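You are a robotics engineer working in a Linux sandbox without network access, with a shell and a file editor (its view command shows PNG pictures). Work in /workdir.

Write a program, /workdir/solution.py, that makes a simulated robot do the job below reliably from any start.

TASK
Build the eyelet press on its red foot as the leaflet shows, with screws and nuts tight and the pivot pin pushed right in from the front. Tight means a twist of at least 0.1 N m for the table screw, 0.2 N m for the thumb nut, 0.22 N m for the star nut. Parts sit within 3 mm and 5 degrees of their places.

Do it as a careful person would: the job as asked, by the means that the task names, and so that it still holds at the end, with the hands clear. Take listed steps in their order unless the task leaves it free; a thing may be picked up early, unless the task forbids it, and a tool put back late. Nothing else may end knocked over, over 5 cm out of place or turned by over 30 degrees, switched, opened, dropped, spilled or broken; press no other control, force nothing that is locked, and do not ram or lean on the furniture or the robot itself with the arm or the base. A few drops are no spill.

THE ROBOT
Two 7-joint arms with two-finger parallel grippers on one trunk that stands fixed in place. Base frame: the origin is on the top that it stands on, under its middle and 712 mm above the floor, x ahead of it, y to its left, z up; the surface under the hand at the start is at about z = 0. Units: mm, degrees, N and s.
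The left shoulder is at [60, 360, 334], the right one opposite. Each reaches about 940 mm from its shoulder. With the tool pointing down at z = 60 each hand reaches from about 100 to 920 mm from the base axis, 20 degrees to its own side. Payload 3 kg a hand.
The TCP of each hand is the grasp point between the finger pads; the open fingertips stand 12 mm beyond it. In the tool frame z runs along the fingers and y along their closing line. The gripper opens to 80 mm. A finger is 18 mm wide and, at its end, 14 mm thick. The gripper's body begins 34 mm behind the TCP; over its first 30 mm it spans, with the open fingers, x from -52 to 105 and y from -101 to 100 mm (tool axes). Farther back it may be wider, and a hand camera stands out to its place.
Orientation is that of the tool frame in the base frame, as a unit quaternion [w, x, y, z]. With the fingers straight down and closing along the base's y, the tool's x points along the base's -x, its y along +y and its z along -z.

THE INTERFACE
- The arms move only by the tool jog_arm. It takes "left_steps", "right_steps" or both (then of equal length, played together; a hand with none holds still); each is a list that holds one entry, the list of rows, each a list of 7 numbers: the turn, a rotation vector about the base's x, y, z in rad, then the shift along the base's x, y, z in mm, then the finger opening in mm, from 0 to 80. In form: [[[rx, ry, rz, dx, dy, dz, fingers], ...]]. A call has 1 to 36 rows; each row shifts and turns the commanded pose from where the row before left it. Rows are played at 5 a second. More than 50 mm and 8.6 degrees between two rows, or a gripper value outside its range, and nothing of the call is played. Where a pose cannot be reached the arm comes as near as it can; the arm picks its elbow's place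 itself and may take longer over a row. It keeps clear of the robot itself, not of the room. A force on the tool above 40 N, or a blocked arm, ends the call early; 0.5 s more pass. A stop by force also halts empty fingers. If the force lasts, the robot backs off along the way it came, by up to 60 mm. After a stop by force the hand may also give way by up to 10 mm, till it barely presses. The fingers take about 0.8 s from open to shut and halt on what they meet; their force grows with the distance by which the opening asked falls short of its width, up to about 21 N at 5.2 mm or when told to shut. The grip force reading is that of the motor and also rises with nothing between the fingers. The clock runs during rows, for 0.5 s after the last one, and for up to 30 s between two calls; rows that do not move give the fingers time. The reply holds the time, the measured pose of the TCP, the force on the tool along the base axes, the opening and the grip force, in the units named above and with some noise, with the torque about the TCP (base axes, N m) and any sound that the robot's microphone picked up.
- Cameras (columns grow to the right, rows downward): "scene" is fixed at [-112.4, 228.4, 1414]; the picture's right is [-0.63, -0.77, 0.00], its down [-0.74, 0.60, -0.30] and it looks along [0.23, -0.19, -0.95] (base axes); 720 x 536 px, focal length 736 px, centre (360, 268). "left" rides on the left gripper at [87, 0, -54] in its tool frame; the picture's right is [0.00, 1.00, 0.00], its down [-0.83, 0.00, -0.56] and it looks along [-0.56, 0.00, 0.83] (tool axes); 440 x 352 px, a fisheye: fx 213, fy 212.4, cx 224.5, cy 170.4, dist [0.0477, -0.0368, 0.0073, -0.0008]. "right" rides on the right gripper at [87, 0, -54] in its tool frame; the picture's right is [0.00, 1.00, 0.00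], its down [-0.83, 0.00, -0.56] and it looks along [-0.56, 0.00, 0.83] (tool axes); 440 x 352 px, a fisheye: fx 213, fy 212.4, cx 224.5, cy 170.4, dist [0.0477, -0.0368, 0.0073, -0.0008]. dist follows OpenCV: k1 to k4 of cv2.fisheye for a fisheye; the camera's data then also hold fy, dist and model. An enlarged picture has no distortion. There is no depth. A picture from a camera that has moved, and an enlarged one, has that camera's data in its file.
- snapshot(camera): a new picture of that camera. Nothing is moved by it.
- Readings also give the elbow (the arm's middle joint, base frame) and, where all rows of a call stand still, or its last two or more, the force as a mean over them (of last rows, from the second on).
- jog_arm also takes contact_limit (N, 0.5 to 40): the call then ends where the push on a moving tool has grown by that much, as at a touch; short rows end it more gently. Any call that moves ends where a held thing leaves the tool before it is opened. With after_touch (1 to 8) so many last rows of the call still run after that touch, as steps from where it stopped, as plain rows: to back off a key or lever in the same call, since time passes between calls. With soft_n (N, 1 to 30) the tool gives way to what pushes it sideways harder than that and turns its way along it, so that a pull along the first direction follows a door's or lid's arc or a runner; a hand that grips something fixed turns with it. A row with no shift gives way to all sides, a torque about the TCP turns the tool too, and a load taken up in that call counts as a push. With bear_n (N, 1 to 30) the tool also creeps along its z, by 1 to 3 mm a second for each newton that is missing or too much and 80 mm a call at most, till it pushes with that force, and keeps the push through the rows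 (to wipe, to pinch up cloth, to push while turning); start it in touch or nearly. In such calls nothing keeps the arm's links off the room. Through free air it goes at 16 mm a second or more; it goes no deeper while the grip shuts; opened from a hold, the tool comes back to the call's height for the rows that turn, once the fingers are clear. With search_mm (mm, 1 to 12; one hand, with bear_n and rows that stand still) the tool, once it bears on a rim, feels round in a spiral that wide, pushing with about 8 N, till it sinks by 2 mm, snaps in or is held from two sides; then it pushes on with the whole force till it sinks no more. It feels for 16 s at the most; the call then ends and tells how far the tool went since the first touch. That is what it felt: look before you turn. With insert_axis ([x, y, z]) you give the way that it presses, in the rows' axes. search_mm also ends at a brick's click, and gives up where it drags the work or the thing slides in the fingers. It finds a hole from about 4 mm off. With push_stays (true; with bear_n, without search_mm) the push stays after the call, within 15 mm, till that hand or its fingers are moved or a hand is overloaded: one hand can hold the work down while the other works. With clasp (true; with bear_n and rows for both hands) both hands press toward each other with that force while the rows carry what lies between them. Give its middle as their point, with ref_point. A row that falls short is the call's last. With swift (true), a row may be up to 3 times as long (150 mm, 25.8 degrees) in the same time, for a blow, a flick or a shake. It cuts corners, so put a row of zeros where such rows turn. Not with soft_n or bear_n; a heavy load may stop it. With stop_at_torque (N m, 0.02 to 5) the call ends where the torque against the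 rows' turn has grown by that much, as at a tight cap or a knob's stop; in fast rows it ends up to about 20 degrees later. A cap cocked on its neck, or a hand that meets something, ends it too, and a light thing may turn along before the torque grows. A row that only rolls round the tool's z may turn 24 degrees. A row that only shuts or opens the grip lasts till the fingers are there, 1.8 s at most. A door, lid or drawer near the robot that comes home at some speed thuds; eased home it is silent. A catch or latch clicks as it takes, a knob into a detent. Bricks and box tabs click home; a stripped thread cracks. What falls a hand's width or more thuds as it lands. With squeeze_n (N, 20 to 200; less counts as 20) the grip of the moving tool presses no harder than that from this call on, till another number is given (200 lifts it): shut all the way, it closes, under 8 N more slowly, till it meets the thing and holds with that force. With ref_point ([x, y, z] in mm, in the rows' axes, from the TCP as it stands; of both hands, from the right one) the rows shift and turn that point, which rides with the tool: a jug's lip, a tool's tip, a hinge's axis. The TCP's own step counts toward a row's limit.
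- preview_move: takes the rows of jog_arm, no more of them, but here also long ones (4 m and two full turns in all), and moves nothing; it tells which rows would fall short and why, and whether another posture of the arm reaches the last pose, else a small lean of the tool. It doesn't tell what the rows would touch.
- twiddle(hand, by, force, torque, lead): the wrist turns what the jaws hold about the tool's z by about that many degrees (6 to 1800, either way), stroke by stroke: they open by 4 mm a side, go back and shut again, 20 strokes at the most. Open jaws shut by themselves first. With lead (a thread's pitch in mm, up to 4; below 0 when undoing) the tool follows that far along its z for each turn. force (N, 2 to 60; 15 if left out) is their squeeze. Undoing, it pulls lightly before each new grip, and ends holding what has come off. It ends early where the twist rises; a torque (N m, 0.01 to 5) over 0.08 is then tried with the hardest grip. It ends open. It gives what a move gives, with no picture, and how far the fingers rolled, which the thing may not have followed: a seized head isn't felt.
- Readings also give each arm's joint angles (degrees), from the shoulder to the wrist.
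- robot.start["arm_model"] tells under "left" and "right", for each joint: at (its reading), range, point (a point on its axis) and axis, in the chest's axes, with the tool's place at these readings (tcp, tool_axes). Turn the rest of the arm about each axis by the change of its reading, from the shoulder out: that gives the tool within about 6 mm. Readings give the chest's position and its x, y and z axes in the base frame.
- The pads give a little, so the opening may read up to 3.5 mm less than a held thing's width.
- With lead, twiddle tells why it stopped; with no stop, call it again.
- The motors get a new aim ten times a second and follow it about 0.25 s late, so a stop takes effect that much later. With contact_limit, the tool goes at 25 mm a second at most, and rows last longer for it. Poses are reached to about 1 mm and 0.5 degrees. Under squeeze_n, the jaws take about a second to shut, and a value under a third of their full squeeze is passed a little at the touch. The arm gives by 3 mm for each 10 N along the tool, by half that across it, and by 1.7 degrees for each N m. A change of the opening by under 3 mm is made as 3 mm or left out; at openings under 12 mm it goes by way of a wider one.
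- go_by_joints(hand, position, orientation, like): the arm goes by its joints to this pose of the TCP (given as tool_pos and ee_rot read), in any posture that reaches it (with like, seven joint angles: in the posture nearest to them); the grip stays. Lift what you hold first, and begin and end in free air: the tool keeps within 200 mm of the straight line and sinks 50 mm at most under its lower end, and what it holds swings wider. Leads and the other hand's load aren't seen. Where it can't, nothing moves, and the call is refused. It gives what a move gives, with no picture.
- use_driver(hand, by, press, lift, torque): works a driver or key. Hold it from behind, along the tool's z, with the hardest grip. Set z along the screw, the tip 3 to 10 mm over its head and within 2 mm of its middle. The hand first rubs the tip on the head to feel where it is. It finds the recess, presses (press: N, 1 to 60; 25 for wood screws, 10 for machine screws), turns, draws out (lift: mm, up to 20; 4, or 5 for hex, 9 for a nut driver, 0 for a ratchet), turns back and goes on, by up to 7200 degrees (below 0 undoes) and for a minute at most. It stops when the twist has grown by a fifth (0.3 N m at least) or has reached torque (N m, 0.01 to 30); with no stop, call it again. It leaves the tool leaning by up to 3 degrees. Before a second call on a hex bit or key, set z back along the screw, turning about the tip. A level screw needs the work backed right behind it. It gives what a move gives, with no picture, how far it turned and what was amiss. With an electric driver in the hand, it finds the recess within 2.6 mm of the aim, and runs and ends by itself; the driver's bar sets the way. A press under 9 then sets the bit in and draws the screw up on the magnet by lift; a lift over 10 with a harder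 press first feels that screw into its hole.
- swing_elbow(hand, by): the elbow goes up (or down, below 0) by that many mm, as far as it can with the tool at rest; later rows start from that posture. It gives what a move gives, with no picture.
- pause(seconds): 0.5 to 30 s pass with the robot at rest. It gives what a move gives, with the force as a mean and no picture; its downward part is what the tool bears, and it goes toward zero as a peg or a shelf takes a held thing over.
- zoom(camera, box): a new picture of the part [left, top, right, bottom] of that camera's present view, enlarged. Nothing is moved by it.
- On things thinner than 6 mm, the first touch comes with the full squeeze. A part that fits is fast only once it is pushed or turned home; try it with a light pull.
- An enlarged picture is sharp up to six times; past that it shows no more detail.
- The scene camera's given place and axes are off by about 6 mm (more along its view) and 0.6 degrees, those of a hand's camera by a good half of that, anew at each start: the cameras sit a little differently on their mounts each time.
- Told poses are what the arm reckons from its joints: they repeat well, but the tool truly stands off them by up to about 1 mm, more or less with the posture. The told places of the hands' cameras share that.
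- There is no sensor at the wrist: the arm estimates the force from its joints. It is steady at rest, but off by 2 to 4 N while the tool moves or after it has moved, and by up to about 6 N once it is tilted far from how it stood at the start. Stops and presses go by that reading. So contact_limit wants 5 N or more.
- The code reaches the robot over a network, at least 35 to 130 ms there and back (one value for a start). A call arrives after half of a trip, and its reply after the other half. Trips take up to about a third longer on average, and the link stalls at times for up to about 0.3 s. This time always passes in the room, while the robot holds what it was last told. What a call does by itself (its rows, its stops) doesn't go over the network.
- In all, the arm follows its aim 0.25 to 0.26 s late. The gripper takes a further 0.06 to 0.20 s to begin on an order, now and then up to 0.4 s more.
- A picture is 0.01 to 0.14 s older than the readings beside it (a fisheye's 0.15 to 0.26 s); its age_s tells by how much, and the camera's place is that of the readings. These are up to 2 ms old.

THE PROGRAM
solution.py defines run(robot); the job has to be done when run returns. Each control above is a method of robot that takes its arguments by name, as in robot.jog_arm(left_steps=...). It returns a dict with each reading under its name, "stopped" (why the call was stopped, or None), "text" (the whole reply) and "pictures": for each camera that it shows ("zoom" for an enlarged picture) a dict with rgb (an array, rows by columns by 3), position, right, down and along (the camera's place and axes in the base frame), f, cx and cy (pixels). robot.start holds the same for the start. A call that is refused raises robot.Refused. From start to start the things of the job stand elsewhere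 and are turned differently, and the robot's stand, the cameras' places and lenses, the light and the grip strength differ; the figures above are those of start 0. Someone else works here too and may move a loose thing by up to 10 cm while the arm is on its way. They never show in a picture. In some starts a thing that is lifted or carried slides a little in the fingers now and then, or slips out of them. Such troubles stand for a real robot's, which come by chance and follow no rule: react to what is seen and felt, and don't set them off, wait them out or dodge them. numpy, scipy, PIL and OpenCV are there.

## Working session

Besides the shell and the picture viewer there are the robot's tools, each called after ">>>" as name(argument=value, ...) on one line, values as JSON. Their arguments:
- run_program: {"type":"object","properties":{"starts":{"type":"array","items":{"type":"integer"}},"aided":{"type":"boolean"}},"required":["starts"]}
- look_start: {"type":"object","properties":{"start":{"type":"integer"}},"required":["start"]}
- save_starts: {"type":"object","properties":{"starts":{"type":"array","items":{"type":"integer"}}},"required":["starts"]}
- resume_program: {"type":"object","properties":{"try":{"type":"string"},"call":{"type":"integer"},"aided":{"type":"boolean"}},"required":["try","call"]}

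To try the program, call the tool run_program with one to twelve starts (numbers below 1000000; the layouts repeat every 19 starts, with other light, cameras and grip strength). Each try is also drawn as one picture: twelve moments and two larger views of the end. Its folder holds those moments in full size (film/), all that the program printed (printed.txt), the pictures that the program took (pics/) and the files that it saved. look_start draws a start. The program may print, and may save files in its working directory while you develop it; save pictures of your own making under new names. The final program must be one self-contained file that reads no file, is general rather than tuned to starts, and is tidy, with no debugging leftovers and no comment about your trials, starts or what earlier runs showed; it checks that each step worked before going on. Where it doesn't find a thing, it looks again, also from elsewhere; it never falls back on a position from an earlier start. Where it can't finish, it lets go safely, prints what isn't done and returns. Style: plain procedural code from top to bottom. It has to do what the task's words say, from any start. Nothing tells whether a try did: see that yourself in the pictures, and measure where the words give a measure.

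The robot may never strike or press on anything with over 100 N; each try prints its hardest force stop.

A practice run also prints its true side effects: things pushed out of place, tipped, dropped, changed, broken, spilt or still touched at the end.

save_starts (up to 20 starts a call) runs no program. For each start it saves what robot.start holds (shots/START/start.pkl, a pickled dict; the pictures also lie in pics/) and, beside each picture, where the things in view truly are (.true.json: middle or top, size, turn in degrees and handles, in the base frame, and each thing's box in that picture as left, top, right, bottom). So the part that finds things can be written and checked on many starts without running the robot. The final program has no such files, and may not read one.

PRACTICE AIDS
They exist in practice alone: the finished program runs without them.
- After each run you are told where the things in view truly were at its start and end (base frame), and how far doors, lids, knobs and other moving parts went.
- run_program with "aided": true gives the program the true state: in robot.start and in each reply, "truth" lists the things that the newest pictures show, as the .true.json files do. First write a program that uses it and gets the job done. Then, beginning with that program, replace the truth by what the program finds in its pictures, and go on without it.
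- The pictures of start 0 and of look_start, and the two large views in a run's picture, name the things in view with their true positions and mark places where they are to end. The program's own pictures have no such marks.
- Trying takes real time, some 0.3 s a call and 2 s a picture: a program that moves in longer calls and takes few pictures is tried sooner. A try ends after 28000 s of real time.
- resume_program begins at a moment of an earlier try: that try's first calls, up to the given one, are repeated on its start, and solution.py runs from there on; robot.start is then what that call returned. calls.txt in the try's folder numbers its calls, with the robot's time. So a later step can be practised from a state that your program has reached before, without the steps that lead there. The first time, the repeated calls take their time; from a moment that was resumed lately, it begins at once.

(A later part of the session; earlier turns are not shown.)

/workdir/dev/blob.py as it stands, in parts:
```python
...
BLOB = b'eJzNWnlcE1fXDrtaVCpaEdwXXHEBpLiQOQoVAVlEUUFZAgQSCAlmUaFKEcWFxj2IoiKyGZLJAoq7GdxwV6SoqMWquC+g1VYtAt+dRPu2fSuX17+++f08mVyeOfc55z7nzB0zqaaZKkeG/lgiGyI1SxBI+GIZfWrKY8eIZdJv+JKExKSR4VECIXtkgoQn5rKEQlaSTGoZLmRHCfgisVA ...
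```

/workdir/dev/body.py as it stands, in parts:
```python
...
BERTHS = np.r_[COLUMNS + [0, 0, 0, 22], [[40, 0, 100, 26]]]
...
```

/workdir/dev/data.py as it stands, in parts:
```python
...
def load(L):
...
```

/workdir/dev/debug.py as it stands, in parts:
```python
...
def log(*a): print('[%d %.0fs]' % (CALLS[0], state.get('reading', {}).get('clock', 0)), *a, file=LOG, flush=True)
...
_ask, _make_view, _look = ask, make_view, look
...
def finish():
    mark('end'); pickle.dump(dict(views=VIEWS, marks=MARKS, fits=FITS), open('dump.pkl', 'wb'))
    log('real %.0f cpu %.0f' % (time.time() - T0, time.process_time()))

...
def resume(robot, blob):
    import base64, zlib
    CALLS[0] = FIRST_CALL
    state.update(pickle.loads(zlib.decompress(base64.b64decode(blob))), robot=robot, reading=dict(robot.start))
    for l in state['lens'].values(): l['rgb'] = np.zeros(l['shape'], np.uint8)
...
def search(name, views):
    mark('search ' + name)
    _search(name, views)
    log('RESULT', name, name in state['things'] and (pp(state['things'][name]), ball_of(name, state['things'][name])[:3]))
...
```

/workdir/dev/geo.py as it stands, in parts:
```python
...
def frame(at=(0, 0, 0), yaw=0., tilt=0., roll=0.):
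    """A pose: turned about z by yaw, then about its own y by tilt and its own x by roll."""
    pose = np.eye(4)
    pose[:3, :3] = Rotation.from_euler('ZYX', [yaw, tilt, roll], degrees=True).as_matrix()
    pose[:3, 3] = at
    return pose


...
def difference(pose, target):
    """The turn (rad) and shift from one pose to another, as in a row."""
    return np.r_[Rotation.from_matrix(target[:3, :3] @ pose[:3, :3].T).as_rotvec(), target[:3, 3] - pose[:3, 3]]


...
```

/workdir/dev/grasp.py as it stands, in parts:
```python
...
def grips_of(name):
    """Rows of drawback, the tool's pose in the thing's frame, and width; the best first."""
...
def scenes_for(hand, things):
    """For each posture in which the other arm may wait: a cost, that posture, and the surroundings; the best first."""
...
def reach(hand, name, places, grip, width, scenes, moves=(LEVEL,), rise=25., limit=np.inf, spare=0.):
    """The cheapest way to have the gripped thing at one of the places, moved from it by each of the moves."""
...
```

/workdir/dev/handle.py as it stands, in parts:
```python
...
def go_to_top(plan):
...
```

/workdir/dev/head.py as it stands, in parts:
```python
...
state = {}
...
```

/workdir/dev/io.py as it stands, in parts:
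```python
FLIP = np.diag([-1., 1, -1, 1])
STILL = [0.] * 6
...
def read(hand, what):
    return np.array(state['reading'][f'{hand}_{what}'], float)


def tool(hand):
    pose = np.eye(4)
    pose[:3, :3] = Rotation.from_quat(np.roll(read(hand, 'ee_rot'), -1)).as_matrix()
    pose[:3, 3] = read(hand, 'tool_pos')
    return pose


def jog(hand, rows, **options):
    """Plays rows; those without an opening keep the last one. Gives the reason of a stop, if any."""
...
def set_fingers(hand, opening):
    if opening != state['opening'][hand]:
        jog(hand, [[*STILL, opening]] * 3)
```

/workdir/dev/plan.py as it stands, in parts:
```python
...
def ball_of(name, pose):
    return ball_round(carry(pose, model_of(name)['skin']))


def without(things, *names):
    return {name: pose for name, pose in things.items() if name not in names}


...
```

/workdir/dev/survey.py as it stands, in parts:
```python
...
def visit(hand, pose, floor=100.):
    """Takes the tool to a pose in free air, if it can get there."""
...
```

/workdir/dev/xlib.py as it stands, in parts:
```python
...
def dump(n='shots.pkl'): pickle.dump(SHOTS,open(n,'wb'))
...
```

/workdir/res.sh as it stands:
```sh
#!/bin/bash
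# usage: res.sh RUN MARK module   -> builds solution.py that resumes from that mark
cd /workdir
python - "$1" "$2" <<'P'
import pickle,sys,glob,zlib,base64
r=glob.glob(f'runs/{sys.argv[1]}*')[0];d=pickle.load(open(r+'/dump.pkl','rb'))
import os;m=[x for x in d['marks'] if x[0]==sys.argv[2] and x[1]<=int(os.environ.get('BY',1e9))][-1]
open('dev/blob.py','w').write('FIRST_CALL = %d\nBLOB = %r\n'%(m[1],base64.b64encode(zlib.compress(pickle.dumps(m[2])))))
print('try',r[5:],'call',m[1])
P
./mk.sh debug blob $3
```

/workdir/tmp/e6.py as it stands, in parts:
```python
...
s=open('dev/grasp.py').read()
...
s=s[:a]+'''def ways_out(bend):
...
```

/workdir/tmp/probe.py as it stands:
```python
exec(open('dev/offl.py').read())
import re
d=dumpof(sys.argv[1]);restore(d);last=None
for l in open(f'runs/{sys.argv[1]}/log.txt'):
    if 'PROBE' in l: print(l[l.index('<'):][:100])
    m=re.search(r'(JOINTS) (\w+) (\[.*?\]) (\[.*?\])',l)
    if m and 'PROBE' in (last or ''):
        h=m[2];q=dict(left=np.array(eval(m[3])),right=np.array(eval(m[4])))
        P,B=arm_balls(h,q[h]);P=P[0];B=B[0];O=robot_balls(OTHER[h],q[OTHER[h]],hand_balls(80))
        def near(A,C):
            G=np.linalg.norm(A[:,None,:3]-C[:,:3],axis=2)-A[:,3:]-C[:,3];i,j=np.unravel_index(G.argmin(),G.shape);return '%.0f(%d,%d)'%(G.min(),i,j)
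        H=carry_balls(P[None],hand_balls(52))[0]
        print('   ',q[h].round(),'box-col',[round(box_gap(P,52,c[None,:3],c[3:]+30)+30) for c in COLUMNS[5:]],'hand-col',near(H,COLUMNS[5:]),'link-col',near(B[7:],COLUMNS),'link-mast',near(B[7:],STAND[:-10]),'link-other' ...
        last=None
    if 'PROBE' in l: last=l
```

```bash
cd /workdir && cat runs/049_start103/printed.txt | head -60; python tmp/probe.py 049_start103; grep -m6 "preview" runs/049_start103/log.txt | cut -c1-500
```

```text
left -30 -120 cost 9 wait -80 top the left hand fell short [ -0.2  -9.3 -40.4] [-0.   0.   0.2]
left -30 -90 cost 11 wait -80 top the left hand fell short [ -9.6  -9.3 -29. ] [ 0.1  0.1 -0. ]
left -30 -150 cost 25 wait -80 top the left hand fell short [-11.6 -10.9 -24.7] [-0.4  0.1 -0. ]
left -15 -120 cost 45 wait 30 top the left hand fell short [-17.1 -17.6 -62.4] [-0.2  0.1 -0. ]
left -15 -150 cost 29 wait 30 top the left hand fell short [-19.7 -19.7 -34.4] [-0.3  0.   0.1]
left -45 -120 no plan
left 30 60 no plan
left 30 0 no plan
left 45 60 cost 14 wait 30 top the left hand fell short [ -6.3  -0.3 -31. ] [-0.  -0.3  0.2]
left 45 0 no plan
left 45 120 no plan
left 50 60 cost 4 wait 30 bend [  0.2  -0.6 -26.3] [-0.2  0.   0. ]
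left 50 0 no plan
left 50 120 no plan
right -30 -120 cost 56 wait -45 top the right hand fell short [ -0.9 -42.3 -41.3] [ 0.4 -0.2 -0.1]
right -30 -90 cost 69 wait -45 top the right hand fell short [-44.9 -45.5 -50.9] [-0.1 -0.   0.2]
right -30 -150 cost 70 wait -45 top the right hand fell short [-83.4  -0.3 -58.8] [ 0.1  0.  -0. ]
right -15 -120 cost 91 wait -45 top the right hand fell short [-119.9   -1.1  -75.9] [ 0.6 -0.6 -0. ]
right -15 -150 cost 84 wait -45  no free way for the right arm [-167.4   -1.8  -94.5] [  0.4  -0.7 -30. ]
right -45 -120 no plan
right 30 60 no plan
right 30 0 no plan
right 45 60 cost 21 wait -45 top the right hand fell short [ -2.5  -3.4 -30.7] [-0.1 -0.3 -0.1]
right 45 0 no plan
right 45 120 no plan
right 50 60 cost 12 wait -45 bend [  1.7  -1.3 -24.9] [-0.1 -0.4  0. ]
right 50 0 no plan
right 50 120 no plan
<left tilt -30 cost 9 0 wait -80 at (113.5 -252.5 21.4 | -120.0 -30.0 0.0) top [ 114. -175.  163.]> 
    [ 56.  37.  33. 124.  48.   0. -89.] box-col [37, 45, 38, 45, 45] hand-col 34(16,2) link-col 73(8,9) link-mast 77(9,3) link-other 63(8,2) self 309(2,0)
<left tilt -30 cost 11 0 wait -80 at (113.5 -252.5 21.4 | -90.0 -30.0 -0.0) top [297. -69. 150.]> [ 
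    [  60.   40.   15.  112. -111.   -0.   90.] box-col [26, 33, 37, 45, 45] hand-col 26(1,0) link-col 83(12,8) link-mast 116(10,3) link-other 95(11,2) self 274(0,5)
<left tilt -30 cost 25 0 wait -80 at (113.5 -252.5 21.4 | -150.0 -30.0 0.0) top [ 149. -217.  146.]>
    [ 42.  44.  38. 119.  12.  18. -92.] box-col [26, 45, 38, 45, 45] hand-col 26(0,0) link-col 83(12,8) link-mast 128(8,3) link-other 68(8,2) self 308(0,5)
<left tilt -15 cost 45 0 wait 30 at (113.5 -252.5 20.2 | -120.0 -15.0 0.0) top [ 168. -198.  162.]> 
    [ 60.  31.  21. 124.  -3.  16. -40.] box-col [45, 45, 41, 45, 45] hand-col 34(16,3) link-col 62(12,9) link-mast 74(8,4) link-other 44(11,2) self 289(0,5)
<left tilt -15 cost 29 0 wait 30 at (113.5 -252.5 20.2 | -150.0 -15.0 0.0) top [297. -69. 149.]> [  
    [ 50.  38.  30. 119.  -9.  24. -68.] box-col [39, 45, 36, 45, 45] hand-col 35(16,2) link-col 62(12,8) link-mast 101(8,4) link-other 56(8,2) self 294(0,5)
<left tilt 45 cost 14 0 wait 30 at (113.5 -252.5 21.6 | 60.0 45.0 0.0) top [ 224. -253.  213.]> [ 56
    [ 62.  38.  22. 115. 107.  17.  34.] box-col [32, 45, 28, 17, 45] hand-col 13(18,3) link-col 67(8,9) link-mast 131(9,3) link-other 40(8,2) self 337(3,5)
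<left tilt 50 cost 4 0 wait 30 at (116.5 -247.3 21.4 | 60.0 50.0 -0.0) top [ 171. -192.  163.]> [ 83
    [ 87.  35.  -6. 119. 118.  35.  33.] box-col [34, 45, 38, 29, 45] hand-col 26(18,3) link-col 87(8,9) link-mast 73(0,13) link-other 60(8,2) self 334(0,5)
<right tilt -30 cost 56 0 wait -45 at (113.5 -252.5 21.4 | -120.0 -30.0 0.0) top [114.   7. 150.]> [
    [  -3.  -30.   91.  174.   52.   54. -209.] box-col [45, 45, 45, 45, 45] hand-col 66(0,0) link-col 84(9,9) link-mast 48(8,4) link-other 277(8,0) self 9(2,2)
<right tilt -30 cost 69 0 wait -45 at (113.5 -252.5 21.4 | -90.0 -30.0 -0.0) top [297. -69. 150.]> [
    [ -50.   16.  105.  173.  -43.   48. -172.] box-col [45, 45, 45, 45, 45] hand-col 75(1,0) link-col 58(8,9) link-mast 134(10,4) link-other 267(10,0) self -16(0,2)
<right tilt -30 cost 70 0 wait -45 at (113.5 -252.5 21.4 | -150.0 -30.0 0.0) top [ 374. -253.  150.]
    [ 100.  -27.  -82.  174.  -37.   51. -149.] box-col [45, 45, 45, 45, 45] hand-col 82(16,3) link-col 70(8,9) link-mast 248(8,5) link-other 404(10,0) self -16(0,0)
<right tilt -15 cost 91 0 wait -45 at (113.5 -252.5 20.2 | -120.0 -15.0 0.0) top [ 374. -253.  149.]
    [-16. -99. 101. 174.  88. 102. 107.] box-col [45, 45, 45, 45, 45] hand-col 96(16,3) link-col 91(9,9) link-mast 38(5,4) link-other 288(7,0) self 11(2,2)
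<right tilt -15 cost 84 0 wait -45 at (113.5 -252.5 20.2 | -150.0 -15.0 0.0) top [114.   7. 149.]> [
<right tilt 45 cost 21 0 wait -45 at (113.5 -252.5 21.6 | 60.0 45.0 0.0) top [ 170. -155.  160.]> [ 
    [ 62.   5.  -0. 172.   2.  47.  -0.] box-col [32, 45, 29, 18, 45] hand-col 14(18,3) link-col 83(9,9) link-mast 105(8,3) link-other 301(10,0) self 81(2,1)
<right tilt 50 cost 12 0 wait -45 at (116.5 -247.3 21.4 | 60.0 50.0 -0.0) top [ 185. -128.  162.]> [
    [ 59.  10.   2. 168.   2.  51.   0.] box-col [33, 45, 38, 30, 45] hand-col 27(18,3) link-col 103(9,9) link-mast 97(8,3) link-other 294(10,0) self 100(0,2)
[270 400s]   > preview_move left hand would fall short: row 1 (row 1: the arm would meet the robot's body; short by 25.0 mm and 0.0 degrees; no clear posture reaches the last pose from here; it does with the tool turned by [-13.0, -1.0, 8.0] degrees about the base axes)
[324 566s]   > preview_move right hand would fall short: row 1 (row 1: the arm would meet the robot's body; short by 25.0 mm and 0.0 degrees; no clear posture reaches the last pose from here; it does with the tool turned by [-5.0, -8.0, 12.0] degrees about the base axes)
```

```bash
cd /workdir && cat > tmp/nearcol.py <<'E'
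exec(open('dev/offl.py').read())
LAY=pickle.load(open('tmp/layouts.pkl','rb'))
for L in range(19):
    r=[]
    for n,T in LAY[L].items():
        if n in('fan','leaflet'): continue
        c=ball_of(n,T)
        d=min(np.hypot(c[0]-60,c[1]-s*360) for s in(1,-1)); m=np.hypot(c[0],c[1])
        if d<190: r.append('%s(%.0f %.0f) col %.0f'%(n,c[0],c[1],d))
        if m<150: r.append('%s(%.0f %.0f) mast %.0f'%(n,c[0],c[1],m))
    print(L,'; '.join(r))
E
python tmp/nearcol.py
```

```text
0 table(210 265) col 178; arm(91 177) col 186; thumb(187 -267) col 157; star(186 -352) col 126
1 table(182 279) col 146; star(218 -268) col 183
2 anvil(236 -392) col 179; spring(176 242) col 165; star(101 -214) col 152
3 table(217 315) col 163; spring(167 212) col 183; thumb(161 -224) col 169; star(170 -286) col 133
4 anvil(207 -313) col 154; guide(178 242) col 167; tube(84 202) col 160; collar(232 330) col 175
5 anvil(163 -253) col 149; collar(160 268) col 136; spring(217 253) col 190; star(224 -362) col 164
6 tube(202 237) col 188; spring(101 88) mast 134; star(105 -210) col 157
7 spring(185 238) col 175; thumb(109 -228) col 141; star(218 -350) col 158
8 guide(84 235) col 128; tube(120 71) mast 139; thumb(204 -245) col 184; star(114 -251) col 122
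9 anvil(140 -246) col 139; tube(177 234) col 172; star(181 -307) col 132
10 guide(85 208) col 154; thumb(117 -54) mast 129; anvil(246 -388) col 188; star(203 -278) col 165
11 collar(240 389) col 182; spring(193 249) col 173
12 tube(81 209) col 152; thumb(201 -249) col 179; star(176 -354) col 116
13 spring(200 274) col 164; lever(117 -66) mast 135; thumb(190 -249) col 171; star(214 -381) col 155
14 guide(112 224) col 146; collar(187 334) col 130; star(122 -215) col 158
15 collar(121 234) col 140; star(211 -287) col 168
16 guide(225 394) col 168; collar(83 468) col 110; spring(211 324) col 155
17 driver(191 -300) col 144; collar(81 -5) mast 81; spring(147 -3) mast 147; star(160 -457) col 139
18 guide(182 251) col 163; spring(241 317) col 186; star(159 -238) col 157
```

```bash
cd /workdir && for r in $(ls runs | awk -F_start '{L=$2%19; if ($1+0>=25 && (L==0||L==3||L==5||L==8||L==9||L==12||L==14||L==16||L==17)) print $0":"L}'); do d=${r%:*}; [ -f runs/$d/log.txt ] && { echo "== $r $(grep -c 'would meet' runs/$d/log.txt) meet; $(tail -2 runs/$d/printed.txt | tr '\n' ' ' | cut -c1-80)"; grep -E "\] take (star|collar|guide)" runs/$d/log.txt | cut -c1-200 | head -8; }; done 2>&1 | head -150
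```

```text
== 025_start0:0 0 meet; <run_path>.Trouble: the left arm refuses to move  
[417 788s] take guide <left tilt 30 cost 2 16 wait -45 at (216.6 102.0 16.9 | -93.0 30.0 -0.0) top [217. 102. 162.]>  -> None cpu 0.3
== 026_start0:0 0 meet; <run_path>.Trouble: the tube is not where it was  
== 027_start0:0 0 meet; <run_path>.Trouble: gave up  
== 032_start8:8 2 meet; <run_path>.Trouble: gave up  
[372 470s] take collar <right tilt 30 cost 1 9 wait -45 at (151.4 130.2 16.6 | 15.0 30.0 0.0) top [151. 130. 162.]>  -> None cpu 0.3
[440 618s] take star <left tilt -30 cost 5 21 wait -45 at (113.3 -251.3 21.4 | -129.0 -30.0 -0.0) top [ 168. -196.  163.]> RAISED Trouble('the left hand fell short')
[538 704s] take star <right tilt 45 cost 16 32 wait -45 at (112.9 -251.1 21.6 | 57.2 45.0 0.0) top [ 174. -156.  160.]> RAISED Trouble('the right hand fell short')
== 036_start38:0 0 meet; TypeError: advance() got an unexpected keyword argument 'soft_n'  
== 036_start43:5 0 meet; <run_path>.Trouble: gave up on the pin  
[705 1112s] take guide <right tilt 30 cost 1 15 wait -45 at (257.0 70.8 16.9 | 176.0 30.0 -0.0) top [257.  71. 162.]>  -> None cpu 0.2
[1809 2541s] take star <left tilt 0 cost 20 20 wait 0 at (224.3 -362.7 18.0 | 157.6 -0.0 -0.0) top [ 274. -363.  163.]>  -> None cpu 0.5
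== 036_start50:12 0 meet; <run_path>.Trouble: gave up on the screw1  
== 036_start54:16 0 meet; TypeError: advance() got an unexpected keyword argument 'soft_n'  
[4839 3519s] take star <left tilt 0 cost 3 4 wait -80 at (158.4 -151.3 18.0 | -158.0 0.0 -0.0) top [ 158. -151.  143.]>  -> None cpu 0.2
== 036_start55:17 2 meet; TypeError: advance() got an unexpected keyword argument 'soft_n'  
[1226 1657s] take guide <right tilt -15 cost 24 34 wait 0 at (504.4 -66.6 15.7 | -110.6 -15.0 0.0) top [554. -67. 261.]>  -> None cpu 0.3
[1257 1746s] take guide <right tilt 30 cost 1 22 wait 0 at (148.3 121.0 16.9 | 0.1 29.9 0.3) top [148. 121. 162.]>  -> None cpu 0.3
== 037_start16:16 0 meet; 
== 038_start57:0 0 meet; SKIPPED lever END [] 
== 038_start62:5 0 meet; ram: the fingers met something at the ram END [] 
== 039_start62:5 0 meet; <run_path>.Trouble: the hand met something while lining up  
== 040_start62:5 0 meet; TypeError: 'NoneType' object is not subscriptable  
== 041_start66:9 1 meet; not done: mount pin END [16, 17, 18, 19, 20, 21, 22] 
[926 1377s] take guide <right tilt 45 cost 9 27 wait -45 at (181.5 152.3 17.1 | -6.7 45.0 0.0) top [182. 152. 162.]>  -> None cpu 0.2
[959 1485s] take guide <left tilt -15 cost 11 20 wait -45 at (320.3 180.0 15.7 | -134.9 -14.7 -0.1) top [320. 180. 321.]>  -> None cpu 0.4
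== 041_start73:16 5 meet; not done: mount pin END [16, 18, 19, 20, 21, 22] 
[790 1226s] take guide <left tilt -15 cost 44 52 wait -45 at (223.5 392.9 15.7 | -141.1 -15.0 0.0) top [407. 209. 145.]> RAISED Blocked('the left hand fell short')
[1067 1629s] take guide <right tilt 50 cost 18 50 wait 30 at (229.6 388.7 16.9 | -51.2 50.0 -0.0) top [296. 389. 142.]>  -> None cpu 0.5
[1091 1696s] take guide <right tilt -15 cost 1 14 wait 30 at (299.6 319.8 15.7 | 179.3 -15.0 0.2) top [300. 320. 161.]>  -> None cpu 0.2
[1745 2654s] take collar <left tilt 50 cost 56 84 wait -45 at (85.4 472.4 16.6 | 75.0 50.0 -0.0) top [121. 508. 222.]> RAISED Blocked('the left hand fell short')
== 041_start76:0 0 meet; star: the star did not go down its thread END [] 
[788 1166s] take guide <right tilt -15 cost 1 17 wait -45 at (219.0 110.8 15.7 | 87.3 -15.0 0.0) top [219. 111. 161.]>  -> None cpu 0.3
[1597 2290s] take collar <left tilt 0 cost 1 4 wait -45 at (398.2 121.4 13.2 | 30.0 0.0 -0.0) top [398. 121. 158.]>  -> None cpu 0.2
[1687 2450s] take star <left tilt 50 cost 12 35 wait 0 at (192.8 -352.0 21.4 | -3.0 50.0 0.0) top [ 248. -297.  163.]>  -> None cpu 0.3
[1714 2512s] take star <right tilt 0 cost 1 10 wait -45 at (259.3 120.2 18.0 | 119.6 0.5 0.2) top [259. 120. 163.]> RAISED Blocked('the fingers missed the star')
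[1841 2640s] take star <left tilt 0 cost 11 14 wait -45 at (258.6 119.6 18.1 | -31.3 -0.3 -0.5) top [ 259. -140.  147.]>  -> None cpu 0.2
== 042_start100:5 10 meet; star: the right arm was stopped on its way star: the right arm was stopped on it
[774 1405s] take guide <right tilt 30 cost 1 15 wait -45 at (256.8 71.7 16.9 | 176.1 30.0 -0.0) top [257.  72. 162.]>  -> None cpu 0.3
[1414 2562s] take collar <right tilt -30 cost 15 33 wait 30 at (159.5 267.5 16.6 | 135.0 -30.0 0.0) top [237. 267. 158.]>  -> None cpu 0.2
[1443 2631s] take collar <left tilt 0 cost 1 4 wait -45 at (398.9 99.2 13.2 | -60.2 -0.1 0.0) top [399.  99. 158.]>  -> None cpu 0.3
[1526 2811s] take star <left tilt 30 cost 11 21 wait 30 at (225.4 -362.4 21.4 | 37.0 30.0 0.0) top [ 303. -362.  163.]> RAISED Blocked('the fingers missed the star')
== 042_start103:8 13 meet; not done: mount pin END [19, 20, 21, 22] 
[1373 2268s] take guide <right tilt -30 cost 12 33 wait -45 at (86.7 232.6 16.9 | 104.2 -30.0 0.0) top [ 87. 155. 158.]>  -> None cpu 0.4
[1404 2378s] take guide <left tilt -15 cost 9 18 wait -45 at (279.6 159.8 15.7 | -135.4 -15.1 0.3) top [ 280. -100.  145.]>  -> None cpu 0.2
[1957 3430s] take collar <right tilt 30 cost 1 9 wait -45 at (154.5 129.2 16.6 | -30.1 30.0 -0.0) top [155. 129. 162.]>  -> None cpu 0.3
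[2034 3685s] take star <left tilt -30 cost 34 47 wait -80 at (113.5 -252.5 21.4 | -123.3 -30.0 0.0) top [ 149. -217.  146.]> RAISED Blocked('the left hand fell short')
[2131 3800s] take star <right tilt 50 cost 32 53 wait -45 at (118.2 -246.6 21.4 | 55.9 50.0 -0.0) top [  83. -211.  326.]> RAISED Blocked('the right hand fell short')
[2238 3928s] take star <left tilt 50 cost 41 62 wait 30 at (118.5 -247.7 21.4 | 56.0 50.0 -0.0) top [ 173. -193.  163.]> RAISED Blocked('the fingers met something at the star')
[2336 4068s] take star <right tilt 50 cost 49 73 wait -45 at (114.6 -245.1 21.4 | 84.2 50.0 -0.0) top [  79. -210.  326.]> RAISED Blocked('the right hand fell short')
[2433 4191s] take star <left tilt -30 cost 64 76 wait -80 at (115.4 -252.4 21.4 | -125.9 -30.0 0.0) top [ 151. -217.  146.]> RAISED Blocked('the left hand fell short')
== 042_start104:9 0 meet; 
== 042_start107:12 12 meet; not done: mount pin END [9, 10, 11, 12, 13, 14, 15, 16, 17, 18, 19, 20, 21, 22] 
== 042_start98:3 0 meet; 
== 048_start107:12 0 meet; 1863.9 cpu 0.2 0.19 (297.0 -424.9 10.0 | -170.6 90.0 0.0) 0.18 (296.3 -404.4 0.2
== 049_start103:8 21 meet; right 50 0 no plan right 50 120 no plan 
```

```bash
cd /workdir && cat > dev/e16.py <<'E'
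def run(robot):
    resume(robot, BLOB)
    import re
    OUT = []
    try:
        name = 'star'; things = state['things']; hand = 'left'
        _, grip, width = [r for r in grips_of(name) if abs(np.degrees(np.arcsin(r[1][2, 0])) - 50) < 1][0]
        place = frame(things[name][:3, 3], 60)
        keep = BERTHS.copy(); BERTHS[:, 3] -= 22
        plan = reach(hand, name, [(0, place)], grip, 44, scenes_for(hand, without(things, name)))
        BERTHS[:] = keep
        go_to_top(plan); set_fingers(hand, 0.); jog(hand, [STILL] * 3)
        C = np.array([60, -360, 0.])
        def probe(b, z, tilt, dyaw=0):
            out = np.array([np.cos(np.radians(b)), np.sin(np.radians(b)), 0])
            r0, step, txt = 200, 4., []
            for k in range(2):
                T = frame(C + out * r0 + [0, 0, z], b + dyaw + 180 * (tilt < 0)) @ frame(tilt=tilt) @ FLIP
                far = frame(out * 60) @ T
                op = state['opening'][hand]
                rows = [[*difference(tool(hand), far), op], [0, 0, 0, *(-out * 60), op]] + [[0, 0, 0, *(-out * step), op]] * 34
                t = _ask('preview_move', **{hand + '_steps': [[[float(v) for v in r] for r in rows]]})['text']
                t = [l for l in t.split('\n') if 'short' in l or 'would' in l][:1]; t = t[0] if t else ''
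                txt.append(t); m = re.search(r'rows? (\d+)', t)
                if not m or int(m[1]) < 3: r0 = None; break
                r0 = r0 - step * (int(m[1]) - 3)
                if k == 0: r0 += 8; step = .5
            print(b, z, tilt, dyaw, r0, txt[-1][:230])
            OUT.append((b, z, tilt, dyaw, r0, op, txt, read('right', 'joint angles')))
        for b in (90, 60):
            for z in (5, 30, 60, 100, 140, 200):
                probe(b, z, 88)
    except Exception: log(traceback.format_exc()); print(traceback.format_exc())
    pickle.dump(OUT, open('probe.pkl', 'wb'))
    finish()
E
./res.sh 042_start103 "take_stock parts" e16
```

```text
try 042_start103 call 214
2375 /workdir/solution.py
```

>>> resume_program(try="042_start103", call=214)

```text
start 103: the program ran to its end; ended at 252 s after 25 calls; force stops 0; side effects: none; picture: runs/050_start103/film.png
truly, at the start (base frame, mm): press table middle [310.0, 91.0, 4.0], turned -88.0 degrees; eyelet anvil middle [283.0, -328.0, 25.0], turned -100.0 degrees; edge guide middle [84.0, 234.0, 9.0], turned -166.0 degrees; spacer tube middle [120.0, 71.0, 30.0], turned 157.0 degrees; press arm middle [437.0, 140.0, 39.0], turned 179.0 degrees; clamp collar middle [152.0, 130.0, 4.0], turned 36.0 degrees; return spring middle [234.0, 88.0, 13.0], turned 89.0 degrees; press ram middle [410.0, -387.0, 52.0], turned -84.0 degrees; press lever middle [359.0, -507.0, 11.0], turned -6.0 degrees; pivot pin middle [314.0, -394.0, 20.0], turned -84.0 degrees; table screw middle [394.0, -243.0, 19.0], turned -84.0 degrees; table screw middle [399.0, -285.0, 19.0], turned -84.0 degrees; thumb nut middle [204.0, -245.0, 8.0], turned -73.0 degrees; star nut middle [114.0, -251.0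, 8.0], turned 114.0 degrees; desk fan plug middle [685.0, 130.0, 160.0], turned -90.0 degrees; leaflet middle [561.0, -178.0, 133.0], turned -92.0 degrees
truly, at the end (base frame, mm): press table middle [310.0, 91.0, 4.0], turned -88.0 degrees; eyelet anvil middle [283.0, -328.0, 25.0], turned -100.0 degrees; edge guide middle [84.0, 234.0, 9.0], turned -166.0 degrees; spacer tube middle [120.0, 71.0, 30.0], turned 157.0 degrees; press arm middle [437.0, 140.0, 39.0], turned 179.0 degrees; clamp collar middle [152.0, 130.0, 4.0], turned 36.0 degrees; return spring middle [234.0, 88.0, 13.0], turned 89.0 degrees; press ram middle [410.0, -387.0, 52.0], turned -84.0 degrees; press lever middle [359.0, -507.0, 11.0], turned -6.0 degrees; pivot pin middle [314.0, -394.0, 20.0], turned -84.0 degrees; table screw middle [394.0, -243.0, 19.0], turned -84.0 degrees; table screw middle [399.0, -285.0, 19.0], turned -84.0 degrees; thumb nut middle [204.0, -245.0, 8.0], turned -73.0 degrees; star nut middle [114.0, -251.0, 8.0], turned 114.0 degrees; cross screwdriver middle [221.0, -87.0, 15.0], turned -81.0 degrees; parts holder middle [351.0, -321.0, 18.0], turned -84.0 degrees
truly, parts that move: desk fan vanes turns from 0 (shut) to 180 (open) degrees: 0 at the start, 0 to 0 on the way, 0 at the end
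, 35, 36 (row 1: the arm would meet the robot's body; short by 79.0 mm an
90 30 88 0 None left hand would fall short: row 1, 2, 3, 4, 5, 6, 7, 8, 9, 10, 11, 12, 13, 14, 15, 16, 17, 18, 19, 20, 21, 22, 23, 24, 25, 26, 27, 28, 29, 30, 31, 32, 33, 34, 35, 36 (row 1: the arm would meet the robot's body; short by 72.0 mm an
90 60 88 0 None left hand would fall short: row 1, 2, 3, 4, 5, 6, 7, 8, 9, 10, 11, 12, 13, 14, 15, 16, 17, 18, 19, 20, 21, 22, 23, 24, 25, 26, 27, 28, 29, 30, 31, 32, 33, 34, 35, 36 (row 1: the arm would meet the robot's body; short by 62.0 mm an
90 100 88 0 None left hand would fall short: row 1, 2, 3, 4, 5, 6, 7, 8, 9, 10, 11, 12, 13, 14, 15, 16, 17, 18, 19, 20, 21, 22, 23, 24, 25, 26, 27, 28, 29, 30, 31, 32, 33, 34, 35, 36 (row 1: the arm would meet the robot's body; short by 43.0 mm an
90 140 88 0 None left hand would fall short: row 1, 2, 3, 4, 5, 6, 7, 8, 9, 10, 11, 12, 13, 14, 15, 16, 17, 18, 19, 20, 24, 25, 26, 27, 28, 29, 30, 31, 32, 33, 34, 35, 36 (row 1: joint 5 at its end (1 is at the shoulder); short by 35.0 mm and 12.0
90 200 88 0 None left hand would fall short: row 1, 2, 3, 4, 5, 6, 7, 8, 9, 10, 11, 12, 13, 14, 15, 16, 33, 34, 35, 36 (row 1: joint 5 at its end (1 is at the shoulder); short by 34.0 mm and 11.0 degrees; no clear posture reaches the last pose fro
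60 5 88 0 None 
60 30 88 0 114.5 left hand would fall short: row 22, 23, 24, 25, 26, 27, 28, 29, 30, 31, 32, 33, 34, 35, 36 (row 22: the arm would meet the robot's body; short by 3.0 mm and 0.0 degrees; no clear posture reaches the last pose from here)
60 60 88 0 114.5 left hand would fall short: row 22, 23, 24, 25, 26, 27, 28, 29, 30, 31, 32, 33, 34, 35, 36 (row 22: the arm would meet the robot's body; short by 3.0 mm and 0.0 degrees; no clear posture reaches the last pose from here)
60 100 88 0 114.5 left hand would fall short: row 22, 23, 24, 25, 26, 27, 28, 29, 30, 31, 32, 33, 34, 35, 36 (row 22: the arm would meet the robot's body; short by 3.0 mm and 0.0 degrees; no clear posture reaches the last pose from here)
60 140 88 0 114.5 left hand would fall short: row 22, 23, 24, 25, 26, 27, 28, 29, 30, 31, 32, 33, 34, 35, 36 (row 22: the arm would meet the robot's body; short by 3.0 mm and 0.0 degrees; no clear posture reaches the last pose from here)
60 200 88 0 77.0 left hand would fall short: row 25, 26, 27, 28, 29, 30, 31, 32, 33, 34, 35, 36 (row 25: the arm would meet the other arm; short by 3.0 mm and 0.0 degrees; no clear posture reaches the last pose from here)
```

```bash
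cd /workdir && python - <<'E'
s=open('dev/e16.py').read()
a=s.index("        for b in (90, 60):");b=s.index("    except Exception")
s=s[:a]+"""        for b in range(-30, 121, 10):
            for yaw in sorted({min(max(b, 20), 60), min(max(b, -10), 75)}):
                probe(b, 70, 80, yaw - b)
        for z in (145, 150, 155, 160, 165, 170, 180, 240): probe(60, z, 90)
        for z in (10, 20): probe(60, z, 70)
"""+s[b:]
s=s.replace("print(b, z, tilt, dyaw, r0, txt[-1][:230])","print(b, z, tilt, dyaw, r0, (re.findall(r'\\(row (.{40})', txt[-1]) or [''])[0])")
open('dev/e16.py','w').write(s)
E
./res.sh 042_start103 "take_stock parts" e16
```

```text
try 042_start103 call 214
2377 /workdir/solution.py
```

>>> resume_program(try="042_start103", call=214)

```text
start 103: the program ran to its end; ended at 253 s after 63 calls; force stops 0; side effects: none; picture: runs/051_start103/film.png
truly, at the start (base frame, mm): press table middle [310.0, 91.0, 4.0], turned -88.0 degrees; eyelet anvil middle [283.0, -328.0, 25.0], turned -100.0 degrees; edge guide middle [84.0, 234.0, 9.0], turned -166.0 degrees; spacer tube middle [120.0, 71.0, 30.0], turned 157.0 degrees; press arm middle [437.0, 140.0, 39.0], turned 179.0 degrees; clamp collar middle [152.0, 130.0, 4.0], turned 36.0 degrees; return spring middle [234.0, 88.0, 13.0], turned 89.0 degrees; press ram middle [410.0, -387.0, 52.0], turned -84.0 degrees; press lever middle [359.0, -507.0, 11.0], turned -6.0 degrees; pivot pin middle [314.0, -394.0, 20.0], turned -84.0 degrees; table screw middle [394.0, -243.0, 19.0], turned -84.0 degrees; table screw middle [399.0, -285.0, 19.0], turned -84.0 degrees; thumb nut middle [204.0, -245.0, 8.0], turned -73.0 degrees; star nut middle [114.0, -251.0, 8.0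], turned 114.0 degrees; desk fan plug middle [685.0, 130.0, 160.0], turned -90.0 degrees; leaflet middle [561.0, -178.0, 133.0], turned -92.0 degrees
truly, at the end (base frame, mm): press table middle [310.0, 91.0, 4.0], turned -88.0 degrees; eyelet anvil middle [283.0, -328.0, 25.0], turned -100.0 degrees; edge guide middle [84.0, 234.0, 9.0], turned -166.0 degrees; spacer tube middle [120.0, 71.0, 30.0], turned 157.0 degrees; press arm middle [437.0, 140.0, 39.0], turned 179.0 degrees; clamp collar middle [152.0, 130.0, 4.0], turned 36.0 degrees; return spring middle [234.0, 88.0, 13.0], turned 89.0 degrees; press ram middle [410.0, -387.0, 52.0], turned -84.0 degrees; press lever middle [359.0, -507.0, 11.0], turned -6.0 degrees; pivot pin middle [314.0, -394.0, 20.0], turned -84.0 degrees; table screw middle [394.0, -243.0, 19.0], turned -84.0 degrees; table screw middle [399.0, -285.0, 19.0], turned -84.0 degrees; thumb nut middle [204.0, -245.0, 8.0], turned -73.0 degrees; star nut middle [114.0, -251.0, 8.0], turned 114.0 degrees; cross screwdriver middle [221.0, -87.0, 15.0], turned -81.0 degrees; parts holder middle [351.0, -321.0, 18.0], turned -84.0 degrees
truly, parts that move: desk fan vanes turns from 0 (shut) to 180 (open) degrees: 0 at the start, 0 to 0 on the way, 0 at the end
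-30 70 80 20 None 1: the arm is stretched; short by 121.0 
-30 70 80 50 None 1: the arm is stretched; short by 76.0 m
-20 70 80 10 None 1: the arm is stretched; short by 102.0 
-20 70 80 40 None 1: the arm is stretched; short by 55.0 m
-10 70 80 0 None 1: the arm is stretched; short by 81.0 m
-10 70 80 30 None 1: the arm is stretched; short by 34.0 m
0 70 80 0 None 1: the arm is stretched; short by 47.0 m
0 70 80 20 None 1: the arm is stretched; short by 13.0 m
10 70 80 0 None 1: the arm is stretched; short by 10.0 m
10 70 80 10 116.0 19: the arm would meet the robot's body;
20 70 80 0 116.0 27: the arm would meet the robot's body;
30 70 80 0 114.0 31: the arm would meet the robot's body;
40 70 80 0 116.0 27: the arm would meet the robot's body;
50 70 80 0 116.0 27: the arm would meet the robot's body;
60 70 80 0 115.5 28: the arm would meet the robot's body;
70 70 80 -10 117.5 24: the arm would meet the robot's body;
70 70 80 0 116.0 27: the arm would meet the robot's body;
80 70 80 -20 118.0 23: the arm would meet the robot's body;
80 70 80 -5 None 1: the arm would meet the robot's body; 
90 70 80 -30 None 1: the arm would meet the robot's body; 
90 70 80 -15 None 1: the arm would meet the robot's body; 
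100 70 80 -40 None 1: the arm would meet the robot's body; 
100 70 80 -25 None 1: the arm would meet the robot's body; 
110 70 80 -50 None 1: the arm would meet the robot's body; 
110 70 80 -35 None 1: the arm would meet the robot's body; 
120 70 80 -60 None 1: the arm would meet the robot's body; 
120 70 80 -45 None 1: the arm would meet the robot's body; 
60 145 90 0 114.0 23: the arm would meet the robot's body;
60 150 90 0 114.0 23: the arm would meet the robot's body;
60 155 90 0 114.0 23: the arm would meet the robot's body;
60 160 90 0 113.0 25: the arm would meet the robot's body;
60 165 90 0 78.0 23: the arm would meet the other arm; sh
60 170 90 0 78.5 22: the arm would meet the other arm; sh
60 180 90 0 78.5 22: the arm would meet the other arm; sh
60 240 90 0 None 
60 10 70 0 88.0 27: the arm would meet the robot's body;
60 20 70 0 95.0 29: the arm would meet the robot's body;
```

```bash
cd /workdir && cat runs/051_start103/printed.txt
```

```text
-30 70 80 20 None 1: the arm is stretched; short by 121.0 
-30 70 80 50 None 1: the arm is stretched; short by 76.0 m
-20 70 80 10 None 1: the arm is stretched; short by 102.0 
-20 70 80 40 None 1: the arm is stretched; short by 55.0 m
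-10 70 80 0 None 1: the arm is stretched; short by 81.0 m
-10 70 80 30 None 1: the arm is stretched; short by 34.0 m
0 70 80 0 None 1: the arm is stretched; short by 47.0 m
0 70 80 20 None 1: the arm is stretched; short by 13.0 m
10 70 80 0 None 1: the arm is stretched; short by 10.0 m
10 70 80 10 116.0 19: the arm would meet the robot's body;
20 70 80 0 116.0 27: the arm would meet the robot's body;
30 70 80 0 114.0 31: the arm would meet the robot's body;
40 70 80 0 116.0 27: the arm would meet the robot's body;
50 70 80 0 116.0 27: the arm would meet the robot's body;
60 70 80 0 115.5 28: the arm would meet the robot's body;
70 70 80 -10 117.5 24: the arm would meet the robot's body;
70 70 80 0 116.0 27: the arm would meet the robot's body;
80 70 80 -20 118.0 23: the arm would meet the robot's body;
80 70 80 -5 None 1: the arm would meet the robot's body; 
90 70 80 -30 None 1: the arm would meet the robot's body; 
90 70 80 -15 None 1: the arm would meet the robot's body; 
100 70 80 -40 None 1: the arm would meet the robot's body; 
100 70 80 -25 None 1: the arm would meet the robot's body; 
110 70 80 -50 None 1: the arm would meet the robot's body; 
110 70 80 -35 None 1: the arm would meet the robot's body; 
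120 70 80 -60 None 1: the arm would meet the robot's body; 
120 70 80 -45 None 1: the arm would meet the robot's body; 
60 145 90 0 114.0 23: the arm would meet the robot's body;
60 150 90 0 114.0 23: the arm would meet the robot's body;
60 155 90 0 114.0 23: the arm would meet the robot's body;
60 160 90 0 113.0 25: the arm would meet the robot's body;
60 165 90 0 78.0 23: the arm would meet the other arm; sh
60 170 90 0 78.5 22: the arm would meet the other arm; sh
60 180 90 0 78.5 22: the arm would meet the other arm; sh
60 240 90 0 None 
60 10 70 0 88.0 27: the arm would meet the robot's body;
60 20 70 0 95.0 29: the arm would meet the robot's body;
```

```bash
cd /workdir && python - <<'E'
s=open('dev/e16.py').read()
a=s.index("        for b in range(-30");b=s.index("    except Exception")
s=s[:a]+"""        for z in (10, 15, 20, 25, 30, 35, 40): probe(50, z, 85)
        set_fingers(hand, 48.); jog(hand, [STILL] * 3)
        for tilt in (15, 30, 40, 45, 50, 53, 56, 60): probe(50, 19, tilt)
        for tilt in (50, 55):
            for dy in (-20, -10, 10, 20): probe(50, 19, tilt, dy)
        _, grip, width = [r for r in grips_of(name) if abs(np.degrees(np.arcsin(r[1][2, 0])) + 30) < 1][0]
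        place = frame(things[name][:3, 3], -120)
        keep = BERTHS.copy(); BERTHS[:, 3] -= 22
        plan = reach(hand, name, [(0, place)], grip, 44, scenes_for(hand, without(things, name)))
        BERTHS[:] = keep
        go_to_top(plan)
        for tilt in (-40, -35, -30, -25, -15, -1): probe(50, 19, tilt)
"""+s[b:]
open('dev/e16.py','w').write(s)
E
./res.sh 042_start103 "take_stock parts" e16
```

```text
try 042_start103 call 214
2384 /workdir/solution.py
```

>>> resume_program(try="042_start103", call=214)

```text
start 103: the program ran to its end; ended at 262 s after 71 calls; force stops 0; side effects: none; picture: runs/052_start103/film.png
truly, at the start (base frame, mm): press table middle [310.0, 91.0, 4.0], turned -88.0 degrees; eyelet anvil middle [283.0, -328.0, 25.0], turned -100.0 degrees; edge guide middle [84.0, 234.0, 9.0], turned -166.0 degrees; spacer tube middle [120.0, 71.0, 30.0], turned 157.0 degrees; press arm middle [437.0, 140.0, 39.0], turned 179.0 degrees; clamp collar middle [152.0, 130.0, 4.0], turned 36.0 degrees; return spring middle [234.0, 88.0, 13.0], turned 89.0 degrees; press ram middle [410.0, -387.0, 52.0], turned -84.0 degrees; press lever middle [359.0, -507.0, 11.0], turned -6.0 degrees; pivot pin middle [314.0, -394.0, 20.0], turned -84.0 degrees; table screw middle [394.0, -243.0, 19.0], turned -84.0 degrees; table screw middle [399.0, -285.0, 19.0], turned -84.0 degrees; thumb nut middle [204.0, -245.0, 8.0], turned -73.0 degrees; star nut middle [114.0, -251.0, 8.0], turned 114.0 degrees; desk fan plug middle [685.0, 130.0, 160.0], turned -90.0 degrees; leaflet middle [561.0, -178.0, 133.0], turned -92.0 degrees
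truly, at the end (base frame, mm): press table middle [310.0, 91.0, 4.0], turned -88.0 degrees; eyelet anvil middle [283.0, -328.0, 25.0], turned -100.0 degrees; edge guide middle [84.0, 234.0, 9.0], turned -166.0 degrees; spacer tube middle [120.0, 71.0, 30.0], turned 157.0 degrees; press arm middle [437.0, 140.0, 39.0], turned 179.0 degrees; clamp collar middle [152.0, 130.0, 4.0], turned 36.0 degrees; return spring middle [234.0, 88.0, 13.0], turned 89.0 degrees; press ram middle [410.0, -387.0, 52.0], turned -84.0 degrees; press lever middle [359.0, -507.0, 11.0], turned -6.0 degrees; pivot pin middle [314.0, -394.0, 20.0], turned -84.0 degrees; star nut middle [114.0, -251.0, 8.0], turned 114.0 degrees; cross screwdriver middle [221.0, -87.0, 15.0], turned -81.0 degrees; parts holder middle [351.0, -321.0, 18.0], turned -84.0 degrees; leaflet middle [561.0, -178.0, 133.0], turned -92.0 degrees
truly, parts that move: desk fan vanes turns from 0 (shut) to 180 (open) degrees: 0 at the start, 0 to 0 on the way, 0 at the end
50 10 85 0 63.5 28: the arm would meet the robot's body;
50 15 85 0 69.5 24: the arm would meet the robot's body;
50 20 85 0 86.5 30: the arm would meet the robot's body;
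50 25 85 0 115.5 28: the arm would meet the robot's body;
50 30 85 0 116.0 27: the arm would meet the robot's body;
50 35 85 0 116.0 27: the arm would meet the robot's body;
50 40 85 0 116.0 27: the arm would meet the robot's body;
50 19 15 0 190.0 23: the arm would meet the robot's body;
50 19 30 0 162.5 22: the arm would meet the robot's body;
50 19 40 0 144.5 26: the arm would meet the robot's body;
50 19 45 0 135.5 28: the arm would meet the robot's body;
50 19 50 0 126.5 22: the arm would meet the robot's body;
50 19 53 0 121.0 25: the arm would meet the robot's body;
50 19 56 0 115.5 28: the arm would meet the robot's body;
50 19 60 0 108.0 27: the arm would meet the robot's body;
50 19 50 -20 129.0 25: the arm would meet the robot's body;
50 19 50 -10 128.0 27: the arm would meet the robot's body;
50 19 50 10 128.0 27: the arm would meet the robot's body;
50 19 50 20 129.0 25: the arm would meet the robot's body;
50 19 55 -20 120.0 27: the arm would meet the robot's body;
50 19 55 -10 118.5 22: the arm would meet the robot's body;
50 19 55 10 119.0 21: the arm would meet the robot's body;
50 19 55 20 120.5 26: the arm would meet the robot's body;
50 19 -40 0 113.0 25: the arm would meet the robot's body;
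50 19 -35 0 119.0 29: the arm would meet the robot's body;
50 19 -30 0 125.0 25: the arm would meet the robot's body;
50 19 -25 0 130.5 22: the arm would meet the robot's body;
50 19 -15 0 141.0 25: the arm would meet the robot's body;
50 19 -1 0 153.5 24: the arm would meet the robot's body;
```

```bash
cd /workdir && python - <<'E'
s=open('dev/e16.py').read()
a=s.index("        for z in (10, 15");b=s.index("    except Exception")
s=s[:a]+"""        C[:] = 0
        print(visit(hand, frame((200, 0, 190), 10, 60) @ FLIP), read(hand, 'joint angles'))
        for z in (10, 25, 40, 60, 75, 90, 105, 120, 135, 150, 200): probe(0, z, 88)
        for b in (-20, 20, 40, 60, 80): probe(b, 100, 88)
        set_fingers(hand, 44.); jog(hand, [STILL] * 3)
        for tilt in (30, 45, 50, 52):
            for dy in (0, 30, 60): probe(0, 17, tilt, dy)
        for dy in (0, 30): probe(0, 42, 50, dy)
"""+s[b:]
s=s.replace("r0, step, txt = 200,","r0, step, txt = 165,")
open('dev/e16.py','w').write(s)
E
./res.sh 042_start103 "take_stock parts" e16
```

```text
try 042_start103 call 214
2380 /workdir/solution.py
```

>>> resume_program(try="042_start103", call=214)

```text
start 103: the program ran to its end; ended at 260 s after 66 calls; force stops 0; side effects: none; picture: runs/053_start103/film.png
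truly, at the start (base frame, mm): press table middle [310.0, 91.0, 4.0], turned -88.0 degrees; eyelet anvil middle [283.0, -328.0, 25.0], turned -100.0 degrees; edge guide middle [84.0, 234.0, 9.0], turned -166.0 degrees; spacer tube middle [120.0, 71.0, 30.0], turned 157.0 degrees; press arm middle [437.0, 140.0, 39.0], turned 179.0 degrees; clamp collar middle [152.0, 130.0, 4.0], turned 36.0 degrees; return spring middle [234.0, 88.0, 13.0], turned 89.0 degrees; press ram middle [410.0, -387.0, 52.0], turned -84.0 degrees; press lever middle [359.0, -507.0, 11.0], turned -6.0 degrees; pivot pin middle [314.0, -394.0, 20.0], turned -84.0 degrees; table screw middle [394.0, -243.0, 19.0], turned -84.0 degrees; table screw middle [399.0, -285.0, 19.0], turned -84.0 degrees; thumb nut middle [204.0, -245.0, 8.0], turned -73.0 degrees; star nut middle [114.0, -251.0, 8.0], turned 114.0 degrees; desk fan plug middle [685.0, 130.0, 160.0], turned -90.0 degrees; leaflet middle [561.0, -178.0, 133.0], turned -92.0 degrees
truly, at the end (base frame, mm): press table middle [310.0, 91.0, 4.0], turned -88.0 degrees; eyelet anvil middle [283.0, -328.0, 25.0], turned -100.0 degrees; edge guide middle [84.0, 234.0, 9.0], turned -166.0 degrees; spacer tube middle [120.0, 71.0, 30.0], turned 157.0 degrees; press arm middle [437.0, 140.0, 39.0], turned 179.0 degrees; clamp collar middle [152.0, 130.0, 4.0], turned 36.0 degrees; return spring middle [234.0, 88.0, 13.0], turned 89.0 degrees; press ram middle [410.0, -387.0, 52.0], turned -84.0 degrees; press lever middle [359.0, -507.0, 11.0], turned -6.0 degrees; pivot pin middle [314.0, -394.0, 20.0], turned -84.0 degrees; table screw middle [394.0, -243.0, 19.0], turned -84.0 degrees; table screw middle [399.0, -285.0, 19.0],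 turned -84.0 degrees; thumb nut middle [204.0, -245.0, 8.0], turned -73.0 degrees; star nut middle [114.0, -251.0, 8.0], turned 114.0 degrees; cross screwdriver middle [221.0, -87.0, 15.0], turned -81.0 degrees; parts holder middle [351.0, -321.0, 18.0], turned -84.0 degrees
truly, parts that move: desk fan vanes turns from 0 (shut) to 180 (open) degrees: 0 at the start, 0 to 0 on the way, 0 at the end
True [ 31.9   7.5  15.7 139.7  46.3  79.3  29.1]
0 10 88 0 None 
0 25 88 0 64.5 20: the arm would meet the robot's body;
0 40 88 0 64.5 20: the arm would meet the robot's body;
0 60 88 0 45.0 19: the arm would meet the robot's body;
0 75 88 0 44.0 21: the arm would meet the robot's body;
0 90 88 0 43.5 22: the arm would meet the robot's body;
0 105 88 0 33.0 27: the arm would meet the robot's body;
0 120 88 0 None 
0 135 88 0 None 
0 150 88 0 None 
0 200 88 0 None 
-20 100 88 0 44.5 28: the arm would meet the robot's body;
20 100 88 0 44.0 21: the arm would meet the robot's body;
40 100 88 0 43.0 23: the arm would meet the robot's body;
60 100 88 0 None 1: the arm would meet the robot's body; 
80 100 88 0 None 1: joint 4 at its end (1 is at the shoul
0 17 30 0 73.5 26: the arm would meet the robot's body;
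0 17 30 30 64.5 20: the arm would meet the robot's body;
0 17 30 60 85.5 26: the arm would meet the robot's body;
0 17 45 0 49.0 27: the arm would meet the robot's body;
0 17 45 30 62.0 25: the arm would meet the robot's body;
0 17 45 60 82.5 24: the arm would meet the robot's body;
0 17 50 0 48.5 20: the arm would meet the robot's body;
0 17 50 30 61.0 27: the arm would meet the robot's body;
0 17 50 60 82.0 25: the arm would meet the robot's body;
0 17 52 0 48.0 21: the arm would meet the robot's body;
0 17 52 30 60.5 20: the arm would meet the robot's body;
0 17 52 60 81.5 26: the arm would meet the robot's body;
0 42 50 0 62.5 24: the arm would meet the robot's body;
0 42 50 30 77.5 26: the arm would meet the robot's body;
```

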